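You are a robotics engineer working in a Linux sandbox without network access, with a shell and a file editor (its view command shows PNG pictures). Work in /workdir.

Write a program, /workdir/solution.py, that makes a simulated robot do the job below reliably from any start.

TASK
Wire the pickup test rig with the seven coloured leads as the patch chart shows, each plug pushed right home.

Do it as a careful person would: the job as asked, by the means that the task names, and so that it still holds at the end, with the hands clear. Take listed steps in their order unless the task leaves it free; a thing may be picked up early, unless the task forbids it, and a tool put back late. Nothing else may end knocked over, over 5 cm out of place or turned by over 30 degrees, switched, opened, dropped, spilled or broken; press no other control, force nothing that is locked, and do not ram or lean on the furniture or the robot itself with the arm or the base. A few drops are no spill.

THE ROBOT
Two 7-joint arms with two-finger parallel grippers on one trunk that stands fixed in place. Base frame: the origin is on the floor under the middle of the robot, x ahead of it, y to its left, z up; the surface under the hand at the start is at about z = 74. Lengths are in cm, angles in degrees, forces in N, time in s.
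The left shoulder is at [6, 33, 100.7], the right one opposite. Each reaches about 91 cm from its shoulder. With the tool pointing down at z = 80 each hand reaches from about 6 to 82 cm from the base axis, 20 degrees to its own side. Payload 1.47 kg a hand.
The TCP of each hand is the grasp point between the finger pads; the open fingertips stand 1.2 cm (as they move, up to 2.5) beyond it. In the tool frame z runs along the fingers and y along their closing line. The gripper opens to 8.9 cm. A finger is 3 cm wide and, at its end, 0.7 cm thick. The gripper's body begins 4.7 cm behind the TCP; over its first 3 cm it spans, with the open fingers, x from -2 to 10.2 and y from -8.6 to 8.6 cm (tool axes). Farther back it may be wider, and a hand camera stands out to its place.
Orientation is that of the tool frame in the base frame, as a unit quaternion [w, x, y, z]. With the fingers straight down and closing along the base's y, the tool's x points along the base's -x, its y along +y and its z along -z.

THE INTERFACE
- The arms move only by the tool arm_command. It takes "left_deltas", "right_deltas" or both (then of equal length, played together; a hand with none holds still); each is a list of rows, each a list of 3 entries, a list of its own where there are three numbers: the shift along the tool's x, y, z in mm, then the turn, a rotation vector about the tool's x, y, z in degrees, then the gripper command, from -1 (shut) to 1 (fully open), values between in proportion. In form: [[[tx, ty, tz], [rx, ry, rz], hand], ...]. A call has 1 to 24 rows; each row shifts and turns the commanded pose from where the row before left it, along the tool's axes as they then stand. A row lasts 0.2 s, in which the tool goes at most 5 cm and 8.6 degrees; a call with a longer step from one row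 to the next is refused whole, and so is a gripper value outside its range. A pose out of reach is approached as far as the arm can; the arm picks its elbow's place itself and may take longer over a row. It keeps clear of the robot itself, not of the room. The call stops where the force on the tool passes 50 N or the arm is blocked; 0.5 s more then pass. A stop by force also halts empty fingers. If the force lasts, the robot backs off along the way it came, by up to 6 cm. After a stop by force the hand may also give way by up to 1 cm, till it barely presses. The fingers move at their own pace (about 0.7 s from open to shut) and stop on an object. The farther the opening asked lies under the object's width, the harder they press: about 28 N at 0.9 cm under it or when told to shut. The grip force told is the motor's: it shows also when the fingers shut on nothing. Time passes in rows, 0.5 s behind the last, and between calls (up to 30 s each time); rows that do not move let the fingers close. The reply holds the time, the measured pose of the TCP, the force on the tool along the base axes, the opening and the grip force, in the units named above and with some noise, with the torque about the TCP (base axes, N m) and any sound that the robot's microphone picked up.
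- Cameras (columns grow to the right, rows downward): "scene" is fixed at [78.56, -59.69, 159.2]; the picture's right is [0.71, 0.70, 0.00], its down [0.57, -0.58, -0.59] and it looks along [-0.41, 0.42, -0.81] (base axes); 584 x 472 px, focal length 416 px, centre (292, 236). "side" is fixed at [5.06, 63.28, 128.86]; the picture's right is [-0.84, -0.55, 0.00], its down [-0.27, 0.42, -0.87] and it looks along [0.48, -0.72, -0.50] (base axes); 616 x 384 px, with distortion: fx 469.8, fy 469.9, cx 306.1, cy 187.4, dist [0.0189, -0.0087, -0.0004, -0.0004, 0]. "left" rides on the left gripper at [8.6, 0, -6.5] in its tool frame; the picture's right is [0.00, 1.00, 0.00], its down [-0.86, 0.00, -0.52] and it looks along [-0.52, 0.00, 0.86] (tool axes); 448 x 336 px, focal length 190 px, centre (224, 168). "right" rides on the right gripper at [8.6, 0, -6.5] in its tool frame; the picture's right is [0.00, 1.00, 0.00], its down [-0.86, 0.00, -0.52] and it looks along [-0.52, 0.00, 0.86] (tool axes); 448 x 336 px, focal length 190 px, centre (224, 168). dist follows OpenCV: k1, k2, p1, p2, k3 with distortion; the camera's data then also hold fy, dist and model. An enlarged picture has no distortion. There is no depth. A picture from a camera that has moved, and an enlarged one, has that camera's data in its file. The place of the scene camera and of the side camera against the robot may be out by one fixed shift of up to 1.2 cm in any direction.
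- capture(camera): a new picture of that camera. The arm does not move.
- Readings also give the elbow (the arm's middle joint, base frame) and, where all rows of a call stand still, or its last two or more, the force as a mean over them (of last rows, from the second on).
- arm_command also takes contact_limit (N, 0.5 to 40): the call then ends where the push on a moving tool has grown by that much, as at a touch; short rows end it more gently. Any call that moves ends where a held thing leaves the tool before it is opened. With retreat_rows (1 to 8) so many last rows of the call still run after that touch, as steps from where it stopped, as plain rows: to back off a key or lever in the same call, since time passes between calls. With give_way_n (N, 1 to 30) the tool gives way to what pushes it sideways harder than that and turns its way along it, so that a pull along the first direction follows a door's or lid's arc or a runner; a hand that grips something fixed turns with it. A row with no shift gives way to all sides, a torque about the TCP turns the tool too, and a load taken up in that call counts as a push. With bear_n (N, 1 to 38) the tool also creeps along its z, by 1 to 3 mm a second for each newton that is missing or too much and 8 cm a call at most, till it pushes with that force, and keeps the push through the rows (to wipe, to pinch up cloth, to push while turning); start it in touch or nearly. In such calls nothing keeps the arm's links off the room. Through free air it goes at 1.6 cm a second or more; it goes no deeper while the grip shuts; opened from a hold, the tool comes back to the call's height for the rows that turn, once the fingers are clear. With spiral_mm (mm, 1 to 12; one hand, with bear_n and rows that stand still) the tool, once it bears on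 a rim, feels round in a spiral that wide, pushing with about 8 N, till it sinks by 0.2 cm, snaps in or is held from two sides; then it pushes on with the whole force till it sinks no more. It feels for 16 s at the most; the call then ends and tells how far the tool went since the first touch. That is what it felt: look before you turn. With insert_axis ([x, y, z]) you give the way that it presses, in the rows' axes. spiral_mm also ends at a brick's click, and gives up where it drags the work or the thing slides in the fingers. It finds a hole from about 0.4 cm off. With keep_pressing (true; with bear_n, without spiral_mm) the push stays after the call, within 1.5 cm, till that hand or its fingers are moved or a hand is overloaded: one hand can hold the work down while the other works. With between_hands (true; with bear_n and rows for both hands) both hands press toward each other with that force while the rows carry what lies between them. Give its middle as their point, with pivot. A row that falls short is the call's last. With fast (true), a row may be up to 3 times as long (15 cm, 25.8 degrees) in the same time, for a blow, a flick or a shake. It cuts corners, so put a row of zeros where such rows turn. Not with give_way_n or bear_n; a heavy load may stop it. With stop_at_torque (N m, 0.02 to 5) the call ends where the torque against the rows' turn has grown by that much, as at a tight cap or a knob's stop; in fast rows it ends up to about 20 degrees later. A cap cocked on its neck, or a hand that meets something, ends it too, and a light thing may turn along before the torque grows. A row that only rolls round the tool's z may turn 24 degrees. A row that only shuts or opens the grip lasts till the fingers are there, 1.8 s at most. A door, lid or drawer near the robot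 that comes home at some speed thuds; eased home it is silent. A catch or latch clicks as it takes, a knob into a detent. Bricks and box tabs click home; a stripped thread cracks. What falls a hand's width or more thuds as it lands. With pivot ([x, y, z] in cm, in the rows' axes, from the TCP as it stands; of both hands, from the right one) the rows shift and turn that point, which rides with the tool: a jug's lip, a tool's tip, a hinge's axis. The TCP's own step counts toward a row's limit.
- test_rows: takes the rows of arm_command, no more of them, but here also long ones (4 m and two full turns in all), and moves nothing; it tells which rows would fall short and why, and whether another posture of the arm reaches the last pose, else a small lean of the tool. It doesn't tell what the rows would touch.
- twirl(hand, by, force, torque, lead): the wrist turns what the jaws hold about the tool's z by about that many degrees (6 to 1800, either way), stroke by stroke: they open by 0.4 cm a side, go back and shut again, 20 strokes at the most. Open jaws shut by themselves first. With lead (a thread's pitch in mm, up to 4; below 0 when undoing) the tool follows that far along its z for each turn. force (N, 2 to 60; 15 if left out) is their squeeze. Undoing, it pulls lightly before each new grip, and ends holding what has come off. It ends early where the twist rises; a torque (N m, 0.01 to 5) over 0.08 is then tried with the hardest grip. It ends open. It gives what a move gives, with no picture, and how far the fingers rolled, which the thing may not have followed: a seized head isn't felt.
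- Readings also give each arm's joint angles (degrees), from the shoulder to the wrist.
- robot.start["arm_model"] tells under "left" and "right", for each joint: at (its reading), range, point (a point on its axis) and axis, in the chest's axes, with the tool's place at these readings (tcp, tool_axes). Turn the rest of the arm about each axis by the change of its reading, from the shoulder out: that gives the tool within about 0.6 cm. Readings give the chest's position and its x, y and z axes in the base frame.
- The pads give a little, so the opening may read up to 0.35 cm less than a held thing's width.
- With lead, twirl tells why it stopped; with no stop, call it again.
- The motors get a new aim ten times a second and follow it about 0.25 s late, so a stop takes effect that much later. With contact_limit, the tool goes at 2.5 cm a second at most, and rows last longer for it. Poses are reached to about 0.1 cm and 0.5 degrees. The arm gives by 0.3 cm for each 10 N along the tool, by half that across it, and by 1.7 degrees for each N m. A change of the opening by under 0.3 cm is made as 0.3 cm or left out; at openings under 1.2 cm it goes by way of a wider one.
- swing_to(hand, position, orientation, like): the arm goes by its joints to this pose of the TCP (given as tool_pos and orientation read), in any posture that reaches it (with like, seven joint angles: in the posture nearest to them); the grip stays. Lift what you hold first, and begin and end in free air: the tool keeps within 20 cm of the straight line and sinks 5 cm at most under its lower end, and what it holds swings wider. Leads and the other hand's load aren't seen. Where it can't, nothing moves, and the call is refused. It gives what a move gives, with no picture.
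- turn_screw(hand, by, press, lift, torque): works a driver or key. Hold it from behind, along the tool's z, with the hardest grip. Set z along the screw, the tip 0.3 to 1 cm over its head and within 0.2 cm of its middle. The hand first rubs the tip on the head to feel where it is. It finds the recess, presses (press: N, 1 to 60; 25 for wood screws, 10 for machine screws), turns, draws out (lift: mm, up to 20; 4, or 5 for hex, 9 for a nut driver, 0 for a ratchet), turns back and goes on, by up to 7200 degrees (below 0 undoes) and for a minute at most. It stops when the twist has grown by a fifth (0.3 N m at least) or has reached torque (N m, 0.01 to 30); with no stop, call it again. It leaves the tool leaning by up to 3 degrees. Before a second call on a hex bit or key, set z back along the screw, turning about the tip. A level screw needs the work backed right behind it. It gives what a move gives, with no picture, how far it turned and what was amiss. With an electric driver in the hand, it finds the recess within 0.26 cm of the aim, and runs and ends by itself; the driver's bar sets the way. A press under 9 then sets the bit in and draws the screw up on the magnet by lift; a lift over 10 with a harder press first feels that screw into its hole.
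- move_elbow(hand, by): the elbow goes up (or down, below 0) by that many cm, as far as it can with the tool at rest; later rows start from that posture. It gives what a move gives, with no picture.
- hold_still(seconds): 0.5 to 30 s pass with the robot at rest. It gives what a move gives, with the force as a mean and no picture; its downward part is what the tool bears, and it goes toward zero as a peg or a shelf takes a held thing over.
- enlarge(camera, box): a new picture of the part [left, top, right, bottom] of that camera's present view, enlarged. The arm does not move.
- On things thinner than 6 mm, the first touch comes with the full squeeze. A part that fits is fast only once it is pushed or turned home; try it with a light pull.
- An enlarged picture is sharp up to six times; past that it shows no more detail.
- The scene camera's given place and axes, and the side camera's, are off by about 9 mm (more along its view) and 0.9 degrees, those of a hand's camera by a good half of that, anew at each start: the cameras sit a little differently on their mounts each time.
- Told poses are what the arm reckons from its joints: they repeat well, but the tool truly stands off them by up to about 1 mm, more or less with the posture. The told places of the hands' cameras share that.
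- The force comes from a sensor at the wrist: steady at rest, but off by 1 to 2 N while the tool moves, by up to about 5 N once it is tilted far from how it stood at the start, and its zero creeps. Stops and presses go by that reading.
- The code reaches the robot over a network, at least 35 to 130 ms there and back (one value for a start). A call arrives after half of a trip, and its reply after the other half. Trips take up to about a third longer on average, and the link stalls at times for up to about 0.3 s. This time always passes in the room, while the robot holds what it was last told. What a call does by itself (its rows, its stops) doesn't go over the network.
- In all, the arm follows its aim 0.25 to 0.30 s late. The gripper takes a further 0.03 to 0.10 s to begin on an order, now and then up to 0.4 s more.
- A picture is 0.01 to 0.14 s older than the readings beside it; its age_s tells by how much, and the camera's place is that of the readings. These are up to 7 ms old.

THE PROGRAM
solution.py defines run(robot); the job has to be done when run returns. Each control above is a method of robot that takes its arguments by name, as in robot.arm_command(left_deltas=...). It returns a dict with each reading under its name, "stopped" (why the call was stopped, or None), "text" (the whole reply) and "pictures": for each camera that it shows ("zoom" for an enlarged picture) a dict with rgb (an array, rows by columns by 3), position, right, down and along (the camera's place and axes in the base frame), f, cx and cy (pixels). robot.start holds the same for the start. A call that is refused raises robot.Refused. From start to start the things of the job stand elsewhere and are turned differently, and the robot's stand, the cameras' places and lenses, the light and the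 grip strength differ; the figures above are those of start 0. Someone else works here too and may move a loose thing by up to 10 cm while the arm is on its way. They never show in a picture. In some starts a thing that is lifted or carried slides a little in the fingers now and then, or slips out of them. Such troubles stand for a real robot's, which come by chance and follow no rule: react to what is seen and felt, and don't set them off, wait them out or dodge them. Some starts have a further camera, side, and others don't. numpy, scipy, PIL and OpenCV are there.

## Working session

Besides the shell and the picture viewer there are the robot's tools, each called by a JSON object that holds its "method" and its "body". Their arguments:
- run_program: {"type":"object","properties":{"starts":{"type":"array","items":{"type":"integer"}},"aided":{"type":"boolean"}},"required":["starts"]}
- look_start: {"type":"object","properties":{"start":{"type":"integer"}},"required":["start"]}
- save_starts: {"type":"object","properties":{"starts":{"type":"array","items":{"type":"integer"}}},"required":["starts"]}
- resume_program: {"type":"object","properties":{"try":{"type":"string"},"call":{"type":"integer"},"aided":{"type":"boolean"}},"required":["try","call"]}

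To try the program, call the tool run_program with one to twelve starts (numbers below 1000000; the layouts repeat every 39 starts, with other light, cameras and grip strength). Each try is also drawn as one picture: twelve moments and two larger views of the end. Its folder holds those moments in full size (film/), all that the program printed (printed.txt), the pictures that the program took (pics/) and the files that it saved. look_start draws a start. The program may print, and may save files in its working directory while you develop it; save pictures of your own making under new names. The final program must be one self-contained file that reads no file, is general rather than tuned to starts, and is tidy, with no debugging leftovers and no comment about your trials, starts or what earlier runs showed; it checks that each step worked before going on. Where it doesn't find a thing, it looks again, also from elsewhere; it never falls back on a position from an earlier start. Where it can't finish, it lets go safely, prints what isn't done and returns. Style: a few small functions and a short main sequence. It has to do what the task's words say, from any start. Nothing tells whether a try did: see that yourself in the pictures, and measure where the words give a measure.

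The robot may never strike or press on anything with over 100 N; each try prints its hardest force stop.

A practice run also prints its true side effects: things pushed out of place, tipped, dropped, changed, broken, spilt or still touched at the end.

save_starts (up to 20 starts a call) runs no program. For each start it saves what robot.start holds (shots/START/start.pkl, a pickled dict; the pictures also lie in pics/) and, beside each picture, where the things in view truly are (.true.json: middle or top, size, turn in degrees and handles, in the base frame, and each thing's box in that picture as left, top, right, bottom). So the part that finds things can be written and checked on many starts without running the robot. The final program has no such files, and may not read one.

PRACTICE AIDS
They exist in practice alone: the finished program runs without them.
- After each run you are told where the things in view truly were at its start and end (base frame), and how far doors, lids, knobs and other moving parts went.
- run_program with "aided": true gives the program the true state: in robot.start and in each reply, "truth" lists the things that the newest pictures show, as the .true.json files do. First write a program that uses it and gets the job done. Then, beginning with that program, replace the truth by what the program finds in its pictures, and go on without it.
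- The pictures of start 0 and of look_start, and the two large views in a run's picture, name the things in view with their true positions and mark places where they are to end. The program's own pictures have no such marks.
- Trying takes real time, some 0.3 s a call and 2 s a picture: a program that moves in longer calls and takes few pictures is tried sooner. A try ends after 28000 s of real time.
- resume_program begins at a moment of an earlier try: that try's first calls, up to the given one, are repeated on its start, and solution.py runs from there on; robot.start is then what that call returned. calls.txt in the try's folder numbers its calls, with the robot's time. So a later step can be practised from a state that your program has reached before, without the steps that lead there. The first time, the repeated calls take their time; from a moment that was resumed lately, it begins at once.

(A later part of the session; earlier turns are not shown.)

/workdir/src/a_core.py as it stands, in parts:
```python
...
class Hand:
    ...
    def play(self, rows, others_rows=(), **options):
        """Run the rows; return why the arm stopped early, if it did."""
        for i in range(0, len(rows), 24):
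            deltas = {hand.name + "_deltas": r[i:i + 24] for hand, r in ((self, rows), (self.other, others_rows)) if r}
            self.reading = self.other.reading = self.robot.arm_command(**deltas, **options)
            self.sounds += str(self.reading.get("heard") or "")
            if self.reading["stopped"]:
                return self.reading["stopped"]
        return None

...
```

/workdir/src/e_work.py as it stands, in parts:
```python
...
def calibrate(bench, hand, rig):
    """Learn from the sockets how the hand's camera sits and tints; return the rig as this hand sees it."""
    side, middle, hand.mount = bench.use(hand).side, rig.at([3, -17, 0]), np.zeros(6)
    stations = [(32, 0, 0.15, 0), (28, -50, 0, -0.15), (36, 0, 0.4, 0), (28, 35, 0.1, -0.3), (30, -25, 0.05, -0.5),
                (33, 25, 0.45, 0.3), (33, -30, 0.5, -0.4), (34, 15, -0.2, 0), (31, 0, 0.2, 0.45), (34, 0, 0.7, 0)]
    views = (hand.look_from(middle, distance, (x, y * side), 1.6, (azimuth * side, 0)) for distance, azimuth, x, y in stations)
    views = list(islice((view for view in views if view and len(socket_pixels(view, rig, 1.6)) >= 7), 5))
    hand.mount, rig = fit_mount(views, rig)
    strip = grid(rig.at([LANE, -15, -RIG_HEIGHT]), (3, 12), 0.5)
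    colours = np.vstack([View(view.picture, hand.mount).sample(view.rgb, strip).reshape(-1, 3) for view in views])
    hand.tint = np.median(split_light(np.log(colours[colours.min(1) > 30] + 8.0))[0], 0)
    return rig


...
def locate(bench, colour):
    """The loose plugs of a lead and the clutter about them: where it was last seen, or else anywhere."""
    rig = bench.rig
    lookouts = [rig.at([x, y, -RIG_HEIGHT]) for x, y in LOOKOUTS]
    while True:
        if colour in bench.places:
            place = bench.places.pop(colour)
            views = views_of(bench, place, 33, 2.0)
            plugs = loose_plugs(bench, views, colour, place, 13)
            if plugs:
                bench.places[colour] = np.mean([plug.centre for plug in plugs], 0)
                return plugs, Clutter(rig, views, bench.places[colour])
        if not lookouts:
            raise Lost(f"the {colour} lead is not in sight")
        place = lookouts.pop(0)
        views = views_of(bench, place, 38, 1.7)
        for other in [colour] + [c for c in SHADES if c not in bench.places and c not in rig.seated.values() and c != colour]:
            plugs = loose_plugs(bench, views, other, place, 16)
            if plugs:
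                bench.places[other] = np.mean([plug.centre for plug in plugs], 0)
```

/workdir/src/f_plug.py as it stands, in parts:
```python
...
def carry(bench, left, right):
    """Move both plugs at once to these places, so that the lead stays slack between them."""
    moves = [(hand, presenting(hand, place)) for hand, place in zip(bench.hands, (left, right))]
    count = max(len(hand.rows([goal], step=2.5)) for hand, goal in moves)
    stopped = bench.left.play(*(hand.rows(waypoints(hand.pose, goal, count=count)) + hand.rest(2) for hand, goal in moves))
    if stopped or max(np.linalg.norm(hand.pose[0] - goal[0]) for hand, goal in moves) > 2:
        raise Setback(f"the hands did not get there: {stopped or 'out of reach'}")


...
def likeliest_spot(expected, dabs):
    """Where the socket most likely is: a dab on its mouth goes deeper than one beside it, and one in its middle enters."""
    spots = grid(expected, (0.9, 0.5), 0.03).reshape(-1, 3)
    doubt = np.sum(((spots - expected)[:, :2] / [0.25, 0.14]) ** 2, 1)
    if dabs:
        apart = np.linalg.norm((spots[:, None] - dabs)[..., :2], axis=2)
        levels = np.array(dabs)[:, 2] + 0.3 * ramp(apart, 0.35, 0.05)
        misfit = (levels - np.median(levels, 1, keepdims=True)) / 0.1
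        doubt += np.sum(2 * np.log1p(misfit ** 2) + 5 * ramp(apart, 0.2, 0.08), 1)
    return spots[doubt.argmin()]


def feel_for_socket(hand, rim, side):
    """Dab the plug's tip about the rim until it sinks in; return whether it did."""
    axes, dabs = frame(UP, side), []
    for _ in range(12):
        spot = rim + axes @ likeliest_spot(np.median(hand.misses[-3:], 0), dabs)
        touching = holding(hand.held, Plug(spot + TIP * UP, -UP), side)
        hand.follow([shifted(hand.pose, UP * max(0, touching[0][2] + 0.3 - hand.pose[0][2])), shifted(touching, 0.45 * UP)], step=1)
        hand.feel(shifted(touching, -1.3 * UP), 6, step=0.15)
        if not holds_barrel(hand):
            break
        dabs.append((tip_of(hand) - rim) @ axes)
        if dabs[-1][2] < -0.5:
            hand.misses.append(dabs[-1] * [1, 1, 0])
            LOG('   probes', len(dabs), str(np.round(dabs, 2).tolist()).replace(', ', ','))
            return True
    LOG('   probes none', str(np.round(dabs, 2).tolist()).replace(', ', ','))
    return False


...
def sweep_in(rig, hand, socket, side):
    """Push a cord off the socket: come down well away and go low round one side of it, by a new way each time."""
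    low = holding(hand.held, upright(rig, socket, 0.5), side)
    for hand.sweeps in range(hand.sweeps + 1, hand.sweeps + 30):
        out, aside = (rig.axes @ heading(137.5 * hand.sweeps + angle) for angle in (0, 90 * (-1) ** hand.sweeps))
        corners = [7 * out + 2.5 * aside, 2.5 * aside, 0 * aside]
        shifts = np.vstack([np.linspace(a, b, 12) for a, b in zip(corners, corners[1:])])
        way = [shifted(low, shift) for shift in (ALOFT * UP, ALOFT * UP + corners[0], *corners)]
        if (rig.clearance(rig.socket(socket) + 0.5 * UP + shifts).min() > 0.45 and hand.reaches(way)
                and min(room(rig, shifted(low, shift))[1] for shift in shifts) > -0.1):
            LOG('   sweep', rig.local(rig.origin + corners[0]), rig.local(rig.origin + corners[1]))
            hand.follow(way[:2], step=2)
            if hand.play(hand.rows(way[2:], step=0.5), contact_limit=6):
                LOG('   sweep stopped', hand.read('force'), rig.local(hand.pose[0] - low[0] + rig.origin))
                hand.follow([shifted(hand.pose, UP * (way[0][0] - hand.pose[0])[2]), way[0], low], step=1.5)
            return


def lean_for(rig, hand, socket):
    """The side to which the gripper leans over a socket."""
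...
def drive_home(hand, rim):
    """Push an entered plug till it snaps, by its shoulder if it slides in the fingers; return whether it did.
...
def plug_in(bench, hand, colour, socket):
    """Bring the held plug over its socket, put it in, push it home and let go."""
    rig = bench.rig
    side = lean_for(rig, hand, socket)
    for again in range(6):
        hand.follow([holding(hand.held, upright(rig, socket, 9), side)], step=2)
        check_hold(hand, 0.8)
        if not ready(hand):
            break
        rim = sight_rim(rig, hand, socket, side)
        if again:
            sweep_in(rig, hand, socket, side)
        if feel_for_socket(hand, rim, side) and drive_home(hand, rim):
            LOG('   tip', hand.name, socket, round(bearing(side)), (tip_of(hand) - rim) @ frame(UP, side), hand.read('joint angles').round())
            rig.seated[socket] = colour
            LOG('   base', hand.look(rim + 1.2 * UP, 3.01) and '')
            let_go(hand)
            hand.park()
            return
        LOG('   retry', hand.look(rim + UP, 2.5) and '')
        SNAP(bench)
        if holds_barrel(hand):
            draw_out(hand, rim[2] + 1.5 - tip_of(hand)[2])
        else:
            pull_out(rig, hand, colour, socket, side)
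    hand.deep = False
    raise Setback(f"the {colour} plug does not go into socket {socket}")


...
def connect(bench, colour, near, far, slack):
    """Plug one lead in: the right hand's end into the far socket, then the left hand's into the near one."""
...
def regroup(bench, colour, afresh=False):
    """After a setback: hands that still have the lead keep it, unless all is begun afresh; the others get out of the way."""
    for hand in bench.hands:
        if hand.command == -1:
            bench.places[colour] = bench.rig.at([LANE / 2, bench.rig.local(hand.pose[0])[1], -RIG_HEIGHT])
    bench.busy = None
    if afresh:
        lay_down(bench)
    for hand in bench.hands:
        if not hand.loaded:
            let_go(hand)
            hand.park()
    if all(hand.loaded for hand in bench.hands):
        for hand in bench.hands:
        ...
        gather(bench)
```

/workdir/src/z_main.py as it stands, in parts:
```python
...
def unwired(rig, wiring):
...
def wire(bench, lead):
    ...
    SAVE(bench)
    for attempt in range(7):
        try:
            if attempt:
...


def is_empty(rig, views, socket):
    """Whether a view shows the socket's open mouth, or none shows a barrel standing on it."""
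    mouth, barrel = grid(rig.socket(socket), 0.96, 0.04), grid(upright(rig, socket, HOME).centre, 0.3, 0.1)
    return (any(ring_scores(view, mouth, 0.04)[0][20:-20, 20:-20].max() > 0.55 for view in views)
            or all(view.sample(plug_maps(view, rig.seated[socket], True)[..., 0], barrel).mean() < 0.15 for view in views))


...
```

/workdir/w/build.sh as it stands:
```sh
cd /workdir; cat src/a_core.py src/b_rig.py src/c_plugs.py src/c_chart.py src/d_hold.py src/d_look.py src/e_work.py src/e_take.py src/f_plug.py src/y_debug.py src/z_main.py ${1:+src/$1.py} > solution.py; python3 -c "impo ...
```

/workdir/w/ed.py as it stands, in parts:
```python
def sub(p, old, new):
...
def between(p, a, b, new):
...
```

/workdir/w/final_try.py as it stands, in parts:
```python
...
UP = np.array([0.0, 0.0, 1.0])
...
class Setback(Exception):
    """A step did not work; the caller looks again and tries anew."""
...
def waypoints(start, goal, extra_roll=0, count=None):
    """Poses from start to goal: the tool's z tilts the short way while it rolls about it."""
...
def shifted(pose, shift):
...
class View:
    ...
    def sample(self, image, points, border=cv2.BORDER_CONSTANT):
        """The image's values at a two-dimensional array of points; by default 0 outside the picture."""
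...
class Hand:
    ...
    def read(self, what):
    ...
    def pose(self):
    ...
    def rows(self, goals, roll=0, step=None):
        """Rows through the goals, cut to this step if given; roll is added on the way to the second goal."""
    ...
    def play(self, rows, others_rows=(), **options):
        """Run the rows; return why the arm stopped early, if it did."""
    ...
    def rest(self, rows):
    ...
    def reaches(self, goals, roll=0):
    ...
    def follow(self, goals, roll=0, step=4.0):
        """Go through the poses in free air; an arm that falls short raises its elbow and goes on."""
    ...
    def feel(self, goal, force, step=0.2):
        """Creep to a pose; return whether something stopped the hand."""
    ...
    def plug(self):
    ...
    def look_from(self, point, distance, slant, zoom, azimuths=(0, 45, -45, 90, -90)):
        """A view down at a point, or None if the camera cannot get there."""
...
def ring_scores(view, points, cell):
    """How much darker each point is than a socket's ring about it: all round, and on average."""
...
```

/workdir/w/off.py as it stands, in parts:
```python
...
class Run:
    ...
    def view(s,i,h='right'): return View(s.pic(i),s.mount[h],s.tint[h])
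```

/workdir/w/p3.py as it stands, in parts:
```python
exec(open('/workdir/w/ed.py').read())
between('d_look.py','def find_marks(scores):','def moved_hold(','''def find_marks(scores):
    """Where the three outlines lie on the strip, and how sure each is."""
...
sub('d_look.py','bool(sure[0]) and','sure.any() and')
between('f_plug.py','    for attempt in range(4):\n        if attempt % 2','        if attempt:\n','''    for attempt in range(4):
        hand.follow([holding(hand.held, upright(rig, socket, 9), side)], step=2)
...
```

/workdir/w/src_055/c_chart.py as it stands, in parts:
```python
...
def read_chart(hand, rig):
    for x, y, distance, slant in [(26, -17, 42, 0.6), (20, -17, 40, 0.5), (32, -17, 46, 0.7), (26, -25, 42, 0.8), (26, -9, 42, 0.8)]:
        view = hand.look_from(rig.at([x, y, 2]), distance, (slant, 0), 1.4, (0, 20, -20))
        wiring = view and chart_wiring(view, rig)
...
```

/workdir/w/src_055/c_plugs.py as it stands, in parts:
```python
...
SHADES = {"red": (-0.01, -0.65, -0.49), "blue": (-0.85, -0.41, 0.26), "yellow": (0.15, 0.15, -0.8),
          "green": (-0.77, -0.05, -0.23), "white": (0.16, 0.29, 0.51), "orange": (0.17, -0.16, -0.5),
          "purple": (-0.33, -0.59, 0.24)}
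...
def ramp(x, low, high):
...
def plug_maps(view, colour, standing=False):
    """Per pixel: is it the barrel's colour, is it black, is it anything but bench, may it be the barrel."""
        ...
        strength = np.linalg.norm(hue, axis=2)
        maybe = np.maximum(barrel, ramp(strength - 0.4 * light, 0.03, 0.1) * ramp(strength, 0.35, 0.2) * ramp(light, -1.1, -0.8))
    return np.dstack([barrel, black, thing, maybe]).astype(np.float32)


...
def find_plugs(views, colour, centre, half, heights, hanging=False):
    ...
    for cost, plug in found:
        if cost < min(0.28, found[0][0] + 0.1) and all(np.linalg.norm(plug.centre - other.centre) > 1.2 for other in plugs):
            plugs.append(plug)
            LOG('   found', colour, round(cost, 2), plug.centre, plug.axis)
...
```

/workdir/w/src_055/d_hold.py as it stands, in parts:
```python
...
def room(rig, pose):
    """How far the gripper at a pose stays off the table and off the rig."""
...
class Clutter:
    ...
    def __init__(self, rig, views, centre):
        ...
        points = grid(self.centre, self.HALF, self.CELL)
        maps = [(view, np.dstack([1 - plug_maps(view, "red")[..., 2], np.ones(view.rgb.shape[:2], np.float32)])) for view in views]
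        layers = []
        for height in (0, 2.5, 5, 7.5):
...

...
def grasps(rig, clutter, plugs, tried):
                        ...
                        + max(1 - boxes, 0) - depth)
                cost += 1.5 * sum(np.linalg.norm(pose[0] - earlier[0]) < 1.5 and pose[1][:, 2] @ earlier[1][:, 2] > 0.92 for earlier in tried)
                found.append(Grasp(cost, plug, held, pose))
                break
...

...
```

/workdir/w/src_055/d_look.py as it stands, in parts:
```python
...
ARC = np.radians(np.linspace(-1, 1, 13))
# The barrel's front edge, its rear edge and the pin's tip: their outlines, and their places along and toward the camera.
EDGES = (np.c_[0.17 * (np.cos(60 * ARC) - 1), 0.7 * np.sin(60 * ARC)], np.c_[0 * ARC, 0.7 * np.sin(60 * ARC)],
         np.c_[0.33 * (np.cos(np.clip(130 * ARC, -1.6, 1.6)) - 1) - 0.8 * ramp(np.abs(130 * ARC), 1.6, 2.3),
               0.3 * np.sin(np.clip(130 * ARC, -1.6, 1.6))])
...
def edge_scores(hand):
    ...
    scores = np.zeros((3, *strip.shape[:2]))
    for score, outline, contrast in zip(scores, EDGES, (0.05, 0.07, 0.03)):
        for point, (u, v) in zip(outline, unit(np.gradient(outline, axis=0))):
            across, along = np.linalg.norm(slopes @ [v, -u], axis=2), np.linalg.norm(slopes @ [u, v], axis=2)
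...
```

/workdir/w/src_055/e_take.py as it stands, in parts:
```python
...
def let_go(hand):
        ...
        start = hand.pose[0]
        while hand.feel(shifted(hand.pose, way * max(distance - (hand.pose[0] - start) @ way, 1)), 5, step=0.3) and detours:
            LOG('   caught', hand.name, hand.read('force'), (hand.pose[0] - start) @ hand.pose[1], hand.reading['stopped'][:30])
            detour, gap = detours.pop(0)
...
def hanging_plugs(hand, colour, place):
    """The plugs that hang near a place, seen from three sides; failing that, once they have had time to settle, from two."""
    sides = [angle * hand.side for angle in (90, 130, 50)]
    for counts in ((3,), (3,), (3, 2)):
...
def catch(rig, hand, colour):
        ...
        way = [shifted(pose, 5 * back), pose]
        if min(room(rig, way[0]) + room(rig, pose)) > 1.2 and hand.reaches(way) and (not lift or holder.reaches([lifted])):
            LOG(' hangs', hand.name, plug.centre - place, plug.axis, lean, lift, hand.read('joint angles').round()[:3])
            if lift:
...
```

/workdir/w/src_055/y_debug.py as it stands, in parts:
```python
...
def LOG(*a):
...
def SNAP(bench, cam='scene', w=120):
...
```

View /workdir/w/m.png

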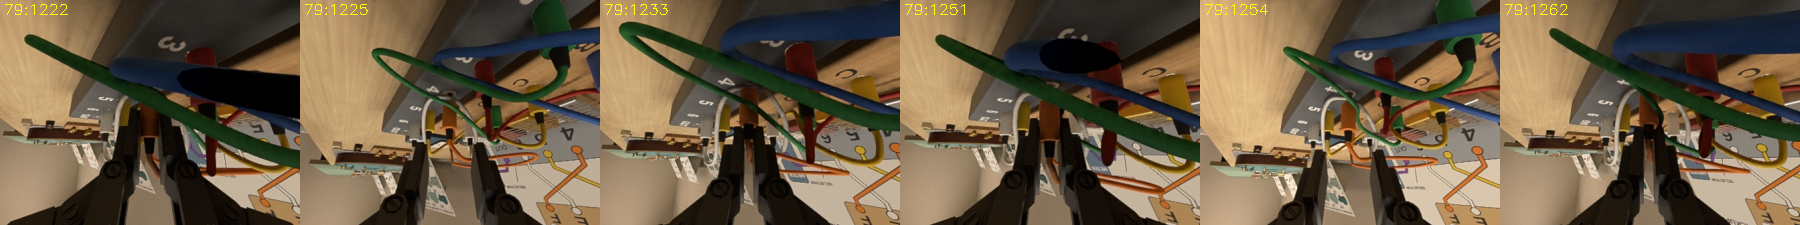

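```bash
cd /workdir; python3 - <<'E'
exec(open('/workdir/w/ed.py').read())
between('z_main.py','    for attempt in range(7):','def is_empty','''    for attempt in range(6):
        try:
            if attempt:
                regroup(bench, lead[0], afresh=attempt == 3)
            if unwired(bench.rig, [lead]):
                connect(bench, *lead, slack=2.5 + 2 * (attempt % 3))
            SNAP(bench)
            return
        except Setback as setback:
            print(f"Setback: {setback}.")
            LOG('SETBACK', setback, [h.read('joint angles').round() for h in bench.hands], [h.read('finger_gap') for h in bench.hands])
            SNAP(bench)
            if isinstance(setback, Lost):
                return
    regroup(bench, lead[0], afresh=True)


''')
sub('z_main.py','''    return (any(ring_scores(view, mouth, 0.04)[0][20:-20, 20:-20].max() > 0.55 for view in views)
            or all(view.sample(plug_maps(view, rig.seated[socket], True)[..., 0], barrel).mean() < 0.15 for view in views))
''','''    rings = [ring_scores(view, mouth, 0.04)[0][20:-20, 20:-20].max() for view in views]
    barrels = [view.sample(plug_maps(view, rig.seated[socket], True)[..., 0], barrel).mean() for view in views]
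    return max(rings) > 0.55 or max(barrels) < 0.15
''')
sub('f_plug.py','''    side = lean_for(rig, hand, socket)
    for again in range(6):
''','''    side, entered = lean_for(rig, hand, socket), False
    for again in range(6):
''')
sub('f_plug.py','''        if feel_for_socket(hand, rim, side) and drive_home(hand, rim):
''','''        entered = feel_for_socket(hand, rim, side)
        if entered and drive_home(hand, rim):
''')
sub('f_plug.py','''    hand.deep = False
    raise Setback(f"the {colour} plug does not go''','''    hand.deep = hand.deep and entered               # a plug that misses the socket is to be taken anew
    raise Setback(f"the {colour} plug does not go''')
# long lines
sub('c_plugs.py','''        maybe = np.maximum(barrel, ramp(strength - 0.4 * light, 0.03, 0.1) * ramp(strength, 0.35, 0.2) * ramp(light, -1.1, -0.8))
''','''        pale = ramp(strength - 0.4 * light, 0.03, 0.1) * ramp(strength, 0.35, 0.2) * ramp(light, -1.1, -0.8)
        maybe = np.maximum(barrel, pale)
''')
sub('c_plugs.py','''        if cost < min(0.28, found[0][0] + 0.1) and all(np.linalg.norm(plug.centre - other.centre) > 1.2 for other in plugs):
''','''        distinct = all(np.linalg.norm(plug.centre - other.centre) > 1.2 for other in plugs)
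        if distinct and cost < min(0.28, found[0][0] + 0.1):
''')
sub('c_chart.py','''    for x, y, distance, slant in [(26, -17, 42, 0.6), (20, -17, 40, 0.5), (32, -17, 46, 0.7), (26, -25, 42, 0.8), (26, -9, 42, 0.8)]:
''','''    stations = [(26, -17, 42, 0.6), (20, -17, 40, 0.5), (32, -17, 46, 0.7), (26, -25, 42, 0.8), (26, -9, 42, 0.8)]
    for x, y, distance, slant in stations:
''')
sub('d_hold.py','''        maps = [(view, np.dstack([1 - plug_maps(view, "red")[..., 2], np.ones(view.rgb.shape[:2], np.float32)])) for view in views]
''','''        bare = [1 - plug_maps(view, "red")[..., 2] for view in views]
        maps = [(view, np.dstack([image, np.ones_like(image)])) for view, image in zip(views, bare)]
''')
sub('d_hold.py','''                cost += 1.5 * sum(np.linalg.norm(pose[0] - earlier[0]) < 1.5 and pose[1][:, 2] @ earlier[1][:, 2] > 0.92 for earlier in tried)
''','''                cost += 1.5 * sum(np.linalg.norm(pose[0] - position) < 1.5 and pose[1][:, 2] @ axes[:, 2] > 0.92
                                  for position, axes in tried)
''')
sub('d_look.py','''# The barrel's front edge, its rear edge and the pin's tip: their outlines, and their places along and toward the camera.
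''','''# The barrel's front edge, its rear edge and the pin's tip: outlines, and places along the plug and toward the camera.
''')
sub('e_work.py','''    views = (hand.look_from(middle, distance, (x, y * side), 1.6, (azimuth * side, 0)) for distance, azimuth, x, y in stations)
''','''    views = (hand.look_from(middle, distance, (x, y * side), 1.6, (azimuth * side, 0))
             for distance, azimuth, x, y in stations)
''')
sub('e_work.py','''        for other in [colour] + [c for c in SHADES if c not in bench.places and c not in rig.seated.values() and c != colour]:
''','''        known = {colour, *bench.places, *rig.seated.values()}
        for other in [colour] + [other for other in SHADES if other not in known]:
''')
sub('e_take.py','''        while hand.feel(shifted(hand.pose, way * max(distance - (hand.pose[0] - start) @ way, 1)), 5, step=0.3) and detours:
''','''        while hand.feel(shifted(hand.pose, way * max(distance - (hand.pose[0] - start) @ way, 1)), 5, 0.3) and detours:
''')
sub('e_take.py','''    """The plugs that hang near a place, seen from three sides; failing that, once they have had time to settle, from two."""
''','''    """The plugs that hang near a place, seen from three sides or, once they have had time to settle, from two."""
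''')
sub('e_take.py','''        if min(room(rig, way[0]) + room(rig, pose)) > 1.2 and hand.reaches(way) and (not lift or holder.reaches([lifted])):
''','''        clear = min(room(rig, way[0]) + room(rig, pose)) > 1.2
        if clear and hand.reaches(way) and (not lift or holder.reaches([lifted])):
''')
sub('f_plug.py','''    stopped = bench.left.play(*(hand.rows(waypoints(hand.pose, goal, count=count)) + hand.rest(2) for hand, goal in moves))
''','''    rows = [hand.rows(waypoints(hand.pose, goal, count=count)) + hand.rest(2) for hand, goal in moves]
    stopped = bench.left.play(*rows)
''')
sub('f_plug.py','''    """Where the socket most likely is: a dab on its mouth goes deeper than one beside it, and one in its middle enters."""
''','''    """Where the socket most likely is: a dab on its mouth goes deeper than one beside it; one in its middle enters."""
''')
sub('f_plug.py','''        hand.follow([shifted(hand.pose, UP * max(0, touching[0][2] + 0.3 - hand.pose[0][2])), shifted(touching, 0.45 * UP)], step=1)
''','''        lifted = shifted(hand.pose, UP * max(0, touching[0][2] + 0.3 - hand.pose[0][2]))
        hand.follow([lifted, shifted(touching, 0.45 * UP)], step=1)
''')
sub('f_plug.py','''    """After a setback: hands that still have the lead keep it, unless all is begun afresh; the others get out of the way."""
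''','''    """After a setback: hands that still have the lead keep it, unless all is begun afresh; the others make way."""
''')
sub('f_plug.py','''    for hand.sweeps in range(hand.sweeps + 1, hand.sweeps + 30):
''','''    for _ in range(30):
        hand.sweeps += 1
''')
E
python3 w/final.py w/final_try.py; awk 'length>120 {print FNR": "$0}' w/final_try.py; sed -n '/^def feel_for_socket/,$p' w/final_try.py
```

```text
unused local edge_scores score
unused local edge_scores score
1325 lines; longest 120 ; over 120: 0
def feel_for_socket(hand, rim, side):
    """Dab the plug's tip about the rim until it sinks in; return whether it did."""
    axes, dabs = frame(UP, side), []
    for _ in range(12):
        spot = rim + axes @ likeliest_spot(np.median(hand.misses[-3:], 0), dabs)
        touching = holding(hand.held, Plug(spot + TIP * UP, -UP), side)
        lifted = shifted(hand.pose, UP * max(0, touching[0][2] + 0.3 - hand.pose[0][2]))
        hand.follow([lifted, shifted(touching, 0.45 * UP)], step=1)
        hand.feel(shifted(touching, -1.3 * UP), 6, step=0.15)
        if not holds_barrel(hand):
            break
        dabs.append((tip_of(hand) - rim) @ axes)
        if dabs[-1][2] < -0.5:
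            hand.misses.append(dabs[-1] * [1, 1, 0])
            return True
    return False


def push(hand, forces, harder=lambda: True):
    """Push a plug down its socket, giving way sideways so that it does not bind; return whether it snapped home.

    The push goes through the forces while harder() allows it, and ends with a firm one.
    """
    way, hand.sounds = dict(insert_axis=(-UP @ hand.pose[1]).tolist(), give_way_n=1.5), ""
    for force in forces:
        hand.play(hand.rest(10), bear_n=force, **way)
        if "snap" in hand.sounds or not harder():
            break
    for force in (17, 2):
        hand.play(hand.rest(9), bear_n=force, **way)
    return "snap" in hand.sounds


def press_shoulder(hand, forces):
    """Pinch a plug that stands in its socket by the strain relief and push on its barrel; return whether it snapped."""
    top = hand.plug.centre + BARREL * UP
    for lift in (0.7, 1.2, 1.7):
        hand.open_to(GAP - 0.5)
        pinch = top + lift * UP - hand.pose[1] @ [1.0, 0, 2.1], hand.pose[1]
        hand.follow([shifted(hand.pose, UP * (pinch[0] - hand.pose[0])[2]), pinch], step=1)
        hand.open_to(0)
        if hand.read("finger_gap") < 1.0:
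            return push(hand, forces)
    return False


def draw_out(hand, distance):
    """Draw the held plug up out of its socket, giving way sideways so that it does not bind."""
    hand.play(hand.rows([shifted(hand.pose, distance * UP)], step=0.2), give_way_n=1.5)


def pull_out(rig, hand, colour, socket, side):
    """Take a plug that stands in its socket deep between the fingers, and draw it out."""
    pose = holding(FIRM, upright(rig, socket, HOME + 0.1), side)
    hand.open_to(GAP)
    hand.follow([standoff(pose, 3)], step=2)
    hand.feel(pose, 6, step=0.4)
    grip(hand, colour, FIRM, True)
    rig.seated.pop(socket, None)
    draw_out(hand, 1.5 - HOME)


def sweep_in(rig, hand, socket, side):
    """Push a cord off the socket: come down well away and go low round one side of it, by a new way each time."""
    low = holding(hand.held, upright(rig, socket, 0.5), side)
    for _ in range(30):
        hand.sweeps += 1
        out, aside = (rig.axes @ heading(137.5 * hand.sweeps + angle) for angle in (0, 90 * (-1) ** hand.sweeps))
        corners = [7 * out + 2.5 * aside, 2.5 * aside, 0 * aside]
        shifts = np.vstack([np.linspace(a, b, 12) for a, b in zip(corners, corners[1:])])
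        way = [shifted(low, shift) for shift in (ALOFT * UP, ALOFT * UP + corners[0], *corners)]
        if (rig.clearance(rig.socket(socket) + 0.5 * UP + shifts).min() > 0.45 and hand.reaches(way)
                and min(room(rig, shifted(low, shift))[1] for shift in shifts) > -0.1):
            hand.follow(way[:2], step=2)
            if hand.play(hand.rows(way[2:], step=0.5), contact_limit=6):
                hand.follow([shifted(hand.pose, UP * (way[0][0] - hand.pose[0])[2]), way[0], low], step=1.5)
            return


def lean_for(rig, hand, socket):
    """The side to which the gripper leans over a socket."""
    for side in leans(rig, socket, FIRM):
        if hand.reaches([holding(FIRM, upright(rig, socket, height), side) for height in (10, HOME - 0.3)]):
            return side
    raise Setback(f"the {hand.name} hand cannot reach socket {socket}")


def drive_home(hand, rim):
    """Push an entered plug till it snaps, by its shoulder if it slides in the fingers; return whether it did.

    Only the socket's spring calls for a hard push: what holds the plug up beyond that is a cord.
    """
    if push(hand, (15, 19, 23, 27), lambda: 0.8 < rim[2] - tip_of(hand)[2] < SPRING):
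        return True
    check_hold(hand, 0.8, in_socket=True)
    depth, slide = rim[2] - tip_of(hand)[2], (hand.held.centre - FIRM.centre) @ FIRM.axis
    if depth < SPRING:
        return (depth > 1.5 or depth > 0.7 and slide < -0.4) and press_shoulder(hand, (16, 22, 28))
    return slide < -0.4 and press_shoulder(hand, (16,))


def plug_in(bench, hand, colour, socket):
    """Bring the held plug over its socket, put it in, push it home and let go."""
    rig = bench.rig
    side, entered = lean_for(rig, hand, socket), False
    for again in range(6):
        hand.follow([holding(hand.held, upright(rig, socket, 9), side)], step=2)
        check_hold(hand, 0.8)
        if not ready(hand):
            break
        rim = sight_rim(rig, hand, socket, side)
        if again:
            sweep_in(rig, hand, socket, side)
        entered = feel_for_socket(hand, rim, side)
        if entered and drive_home(hand, rim):
            rig.seated[socket] = colour
            let_go(hand)
            hand.park()
            return
        if holds_barrel(hand):
            draw_out(hand, rim[2] + 1.5 - tip_of(hand)[2])
        else:
            pull_out(rig, hand, colour, socket, side)
    hand.deep = hand.deep and entered               # a plug that misses the socket is to be taken anew
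    raise Setback(f"the {colour} plug does not go into socket {socket}")


def unplug(bench, hand, colour, socket):
    """Take a lead's seated end out again, to get at its other end."""
    rig, other = bench.rig, hand.other
    if other.loaded:
        other.rise(rig.origin[2] + TIP + 6)
        other.follow([presenting(other, rig.at([-6, SOCKETS[socket][1] + 9 * other.side, TIP + 6]))], step=2)
    side = lean_for(rig, hand, socket)
    route = hand.route(holding(FIRM, upright(rig, socket, 6), side))
    if not route:
        raise Setback(f"the {hand.name} hand cannot reach socket {socket}")
    hand.follow(*route)
    pull_out(rig, hand, colour, socket, side)
    regroup(bench, colour)


def connect(bench, colour, near, far, slack):
    """Plug one lead in: the right hand's end into the far socket, then the left hand's into the near one."""
    rig = bench.rig
    bench.use(None)
    if near in rig.seated:
        unplug(bench, bench.left, colour, near)
    elif far in rig.seated and not ready(bench.left):
        unplug(bench, bench.right, colour, far)
    if far not in rig.seated:
        take_both_ends(bench, colour, slack)
        gather(bench)
        carry(bench, rig.at([-6, SOCKETS[far][1] + 7, TIP + ALOFT]), upright(rig, far, ALOFT).centre)
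        plug_in(bench, bench.right, colour, far)
    plug_in(bench, bench.left, colour, near)
    bench.busy = None


def lay_down(bench):
    """Put what the hands hold on the lane before them, and let go of it."""
    rig = bench.rig
    for hand in sorted(bench.hands, key=lambda hand: -hand.pose[0][2]):
        if hand.loaded:
            _, y, z = rig.local(hand.pose[0])
            hand.play(hand.rows([(rig.at([LANE, y, height]), hand.pose[1]) for height in (max(z, 12), 4)], step=2))
    for hand in bench.hands:
        hand.open_to(GAP)


def regroup(bench, colour, afresh=False):
    """After a setback: hands that still have the lead keep it, unless all is begun afresh; the others make way."""
    for hand in bench.hands:
        if hand.command == -1:
            bench.places[colour] = bench.rig.at([LANE / 2, bench.rig.local(hand.pose[0])[1], -RIG_HEIGHT])
    bench.busy = None
    if afresh:
        lay_down(bench)
    for hand in bench.hands:
        if not hand.loaded:
            let_go(hand)
            hand.park()
    if all(hand.loaded for hand in bench.hands):
        for hand in bench.hands:
            hand.rise(bench.rig.origin[2] + TIP + ALOFT)
        gather(bench)


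# ---------------------------------------------------------------- the job

def survey(bench):
    """Find the rig, calibrate both hands' cameras on it, and return the chart's wiring; or None."""
    for _ in range(3):
        try:
            rig = find_rig(bench)
            calibrate(bench, bench.left, rig)
            bench.rig = calibrate(bench, bench.right, rig)
            return read_chart(bench.right, bench.rig)
        except Setback as setback:
            print(f"Looking again: {setback}.")
    return None


def unwired(rig, wiring):
    return [lead for lead in wiring if not all(socket in rig.seated for socket in lead[1:])]


def wire(bench, lead):
    """Plug a lead in, trying again after each setback; the hands end empty."""
    for attempt in range(6):
        try:
            if attempt:
                regroup(bench, lead[0], afresh=attempt == 3)
            if unwired(bench.rig, [lead]):
                connect(bench, *lead, slack=2.5 + 2 * (attempt % 3))
            return
        except Setback as setback:
            print(f"Setback: {setback}.")
            if isinstance(setback, Lost):
                return
    regroup(bench, lead[0], afresh=True)


def is_empty(rig, views, socket):
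    """Whether a view shows the socket's open mouth, or none shows a barrel standing on it."""
    mouth, barrel = grid(rig.socket(socket), 0.96, 0.04), grid(upright(rig, socket, HOME).centre, 0.3, 0.1)
    rings = [ring_scores(view, mouth, 0.04)[0][20:-20, 20:-20].max() for view in views]
    barrels = [view.sample(plug_maps(view, rig.seated[socket], True)[..., 0], barrel).mean() for view in views]
    return max(rings) > 0.55 or max(barrels) < 0.15


def inspect(bench):
    """Look at the plugged sockets again, and strike off those whose plug has come out."""
    rig = bench.rig
    for middle in (-7.5, -27.5):
        views = views_of(bench, rig.at([3, middle, 1]), 33, 2.0)
        for socket in [socket for socket in rig.seated if abs(SOCKETS[socket][1] - middle) < 10]:
            if views and is_empty(rig, views, socket):
                bench.places[rig.seated.pop(socket)] = rig.socket(socket)


def run(robot):
    bench = Bench(robot)
    wiring = survey(bench)
    if not wiring:
        print("Not done: no lead is plugged in, as the rig or its chart could not be made out.")
    else:
        for _ in range(2):
            if unwired(bench.rig, wiring):
                for lead in unwired(bench.rig, wiring):
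                    wire(bench, lead)
                inspect(bench)
        for colour, near, far in unwired(bench.rig, wiring):
            print(f"Not done: the {colour} lead does not join {near} and {far}.")
    bench.use(None)
```

```bash
cd /workdir; python3 - <<'E'
exec(open('/workdir/w/ed.py').read())
sub('a_core.py','''            self.reading = self.other.reading = self.robot.arm_command(**deltas, **options)
''','''            try:
                self.reading = self.other.reading = self.robot.arm_command(**deltas, **options)
            except self.robot.Refused as refusal:
                return f"refused: {refusal}"
''')
sub('d_look.py','''    for score, outline, contrast in zip(scores, EDGES, (0.05, 0.07, 0.03)):
''','''    for score, outline, contrast in zip(scores, EDGES, (0.05, 0.07, 0.03)):
''')
E
python3 w/final.py; cp solution.py w/final_a.py; ls runs/054_start70/pics | sort -n | tail -16 | tr '\n' ' '; cat runs/054_start70/pics/$(ls runs/054_start70/pics | sort -n | grep json | tail -1); cat w/t_red.py | head -30
```

```text
unused local edge_scores score
unused local edge_scores score
1328 lines; longest 120 ; over 120: 0
1094_zoom.json 1094_zoom.png 1102_zoom.json 1102_zoom.png 1106_zoom.json 1106_zoom.png 1109_zoom.json 1109_zoom.png 1112_zoom.json 1112_zoom.png 1116_zoom.json 1116_zoom.png 1119_zoom.json 1119_zoom.png 1122_zoom.json 1122_zoom.png {"position": [41.21, -18.59, 108.37], "right": [-0.6676, -0.6648, -0.3354], "down": [-0.5963, 0.7471, -0.2939], "along": [0.4459, 0.0038, -0.8951], "f": 380.1, "cx": 223.6, "cy": 168.4, "age_s": 0.085}exec(open('/workdir/w/off.py').read())
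sys.path.insert(0,'/workdir/w')
from mont import *
R=Run(sys.argv[1]);s=sys.argv[2];ims=[]
p=R.rig.socket(s)
for i in R.ids:
    if i<int(sys.argv[3]): continue
    j=json.load(open(R.files[i][:-3]+'json'))
    if 'position' not in j or j['position'][2]>140: continue
    h='right' if j['along'][1]>0 else 'left'
    v=R.view(i,h);ray=p+UP-v.position;d=np.linalg.norm(ray);u=v.project(p+UP)
    if ray@v.axes[:,2]<0 or not(30<u[0]<418 and 30<u[1]<306) or ray[2]/d<-0.8: continue
    side=unit(np.cross(ray,UP));Z,X=np.mgrid[5:-1.5:-0.03,-1.8:1.8:0.03]
    im=v.sample(v.rgb,p+Z[...,None]*UP+X[...,None]*side)[...,::-1].copy()
    for z in (0,2.6): im[int((5-z)/0.03),:15]=(0,255,0)
    cv2.putText(im,'%d %d'%(i,np.degrees(np.arcsin(-ray[2]/d))),(2,12),0,0.45,(0,255,255),1);ims.append(im)
cv2.imwrite('/workdir/w/m.png',mont(ims,13));print(len(ims))
```

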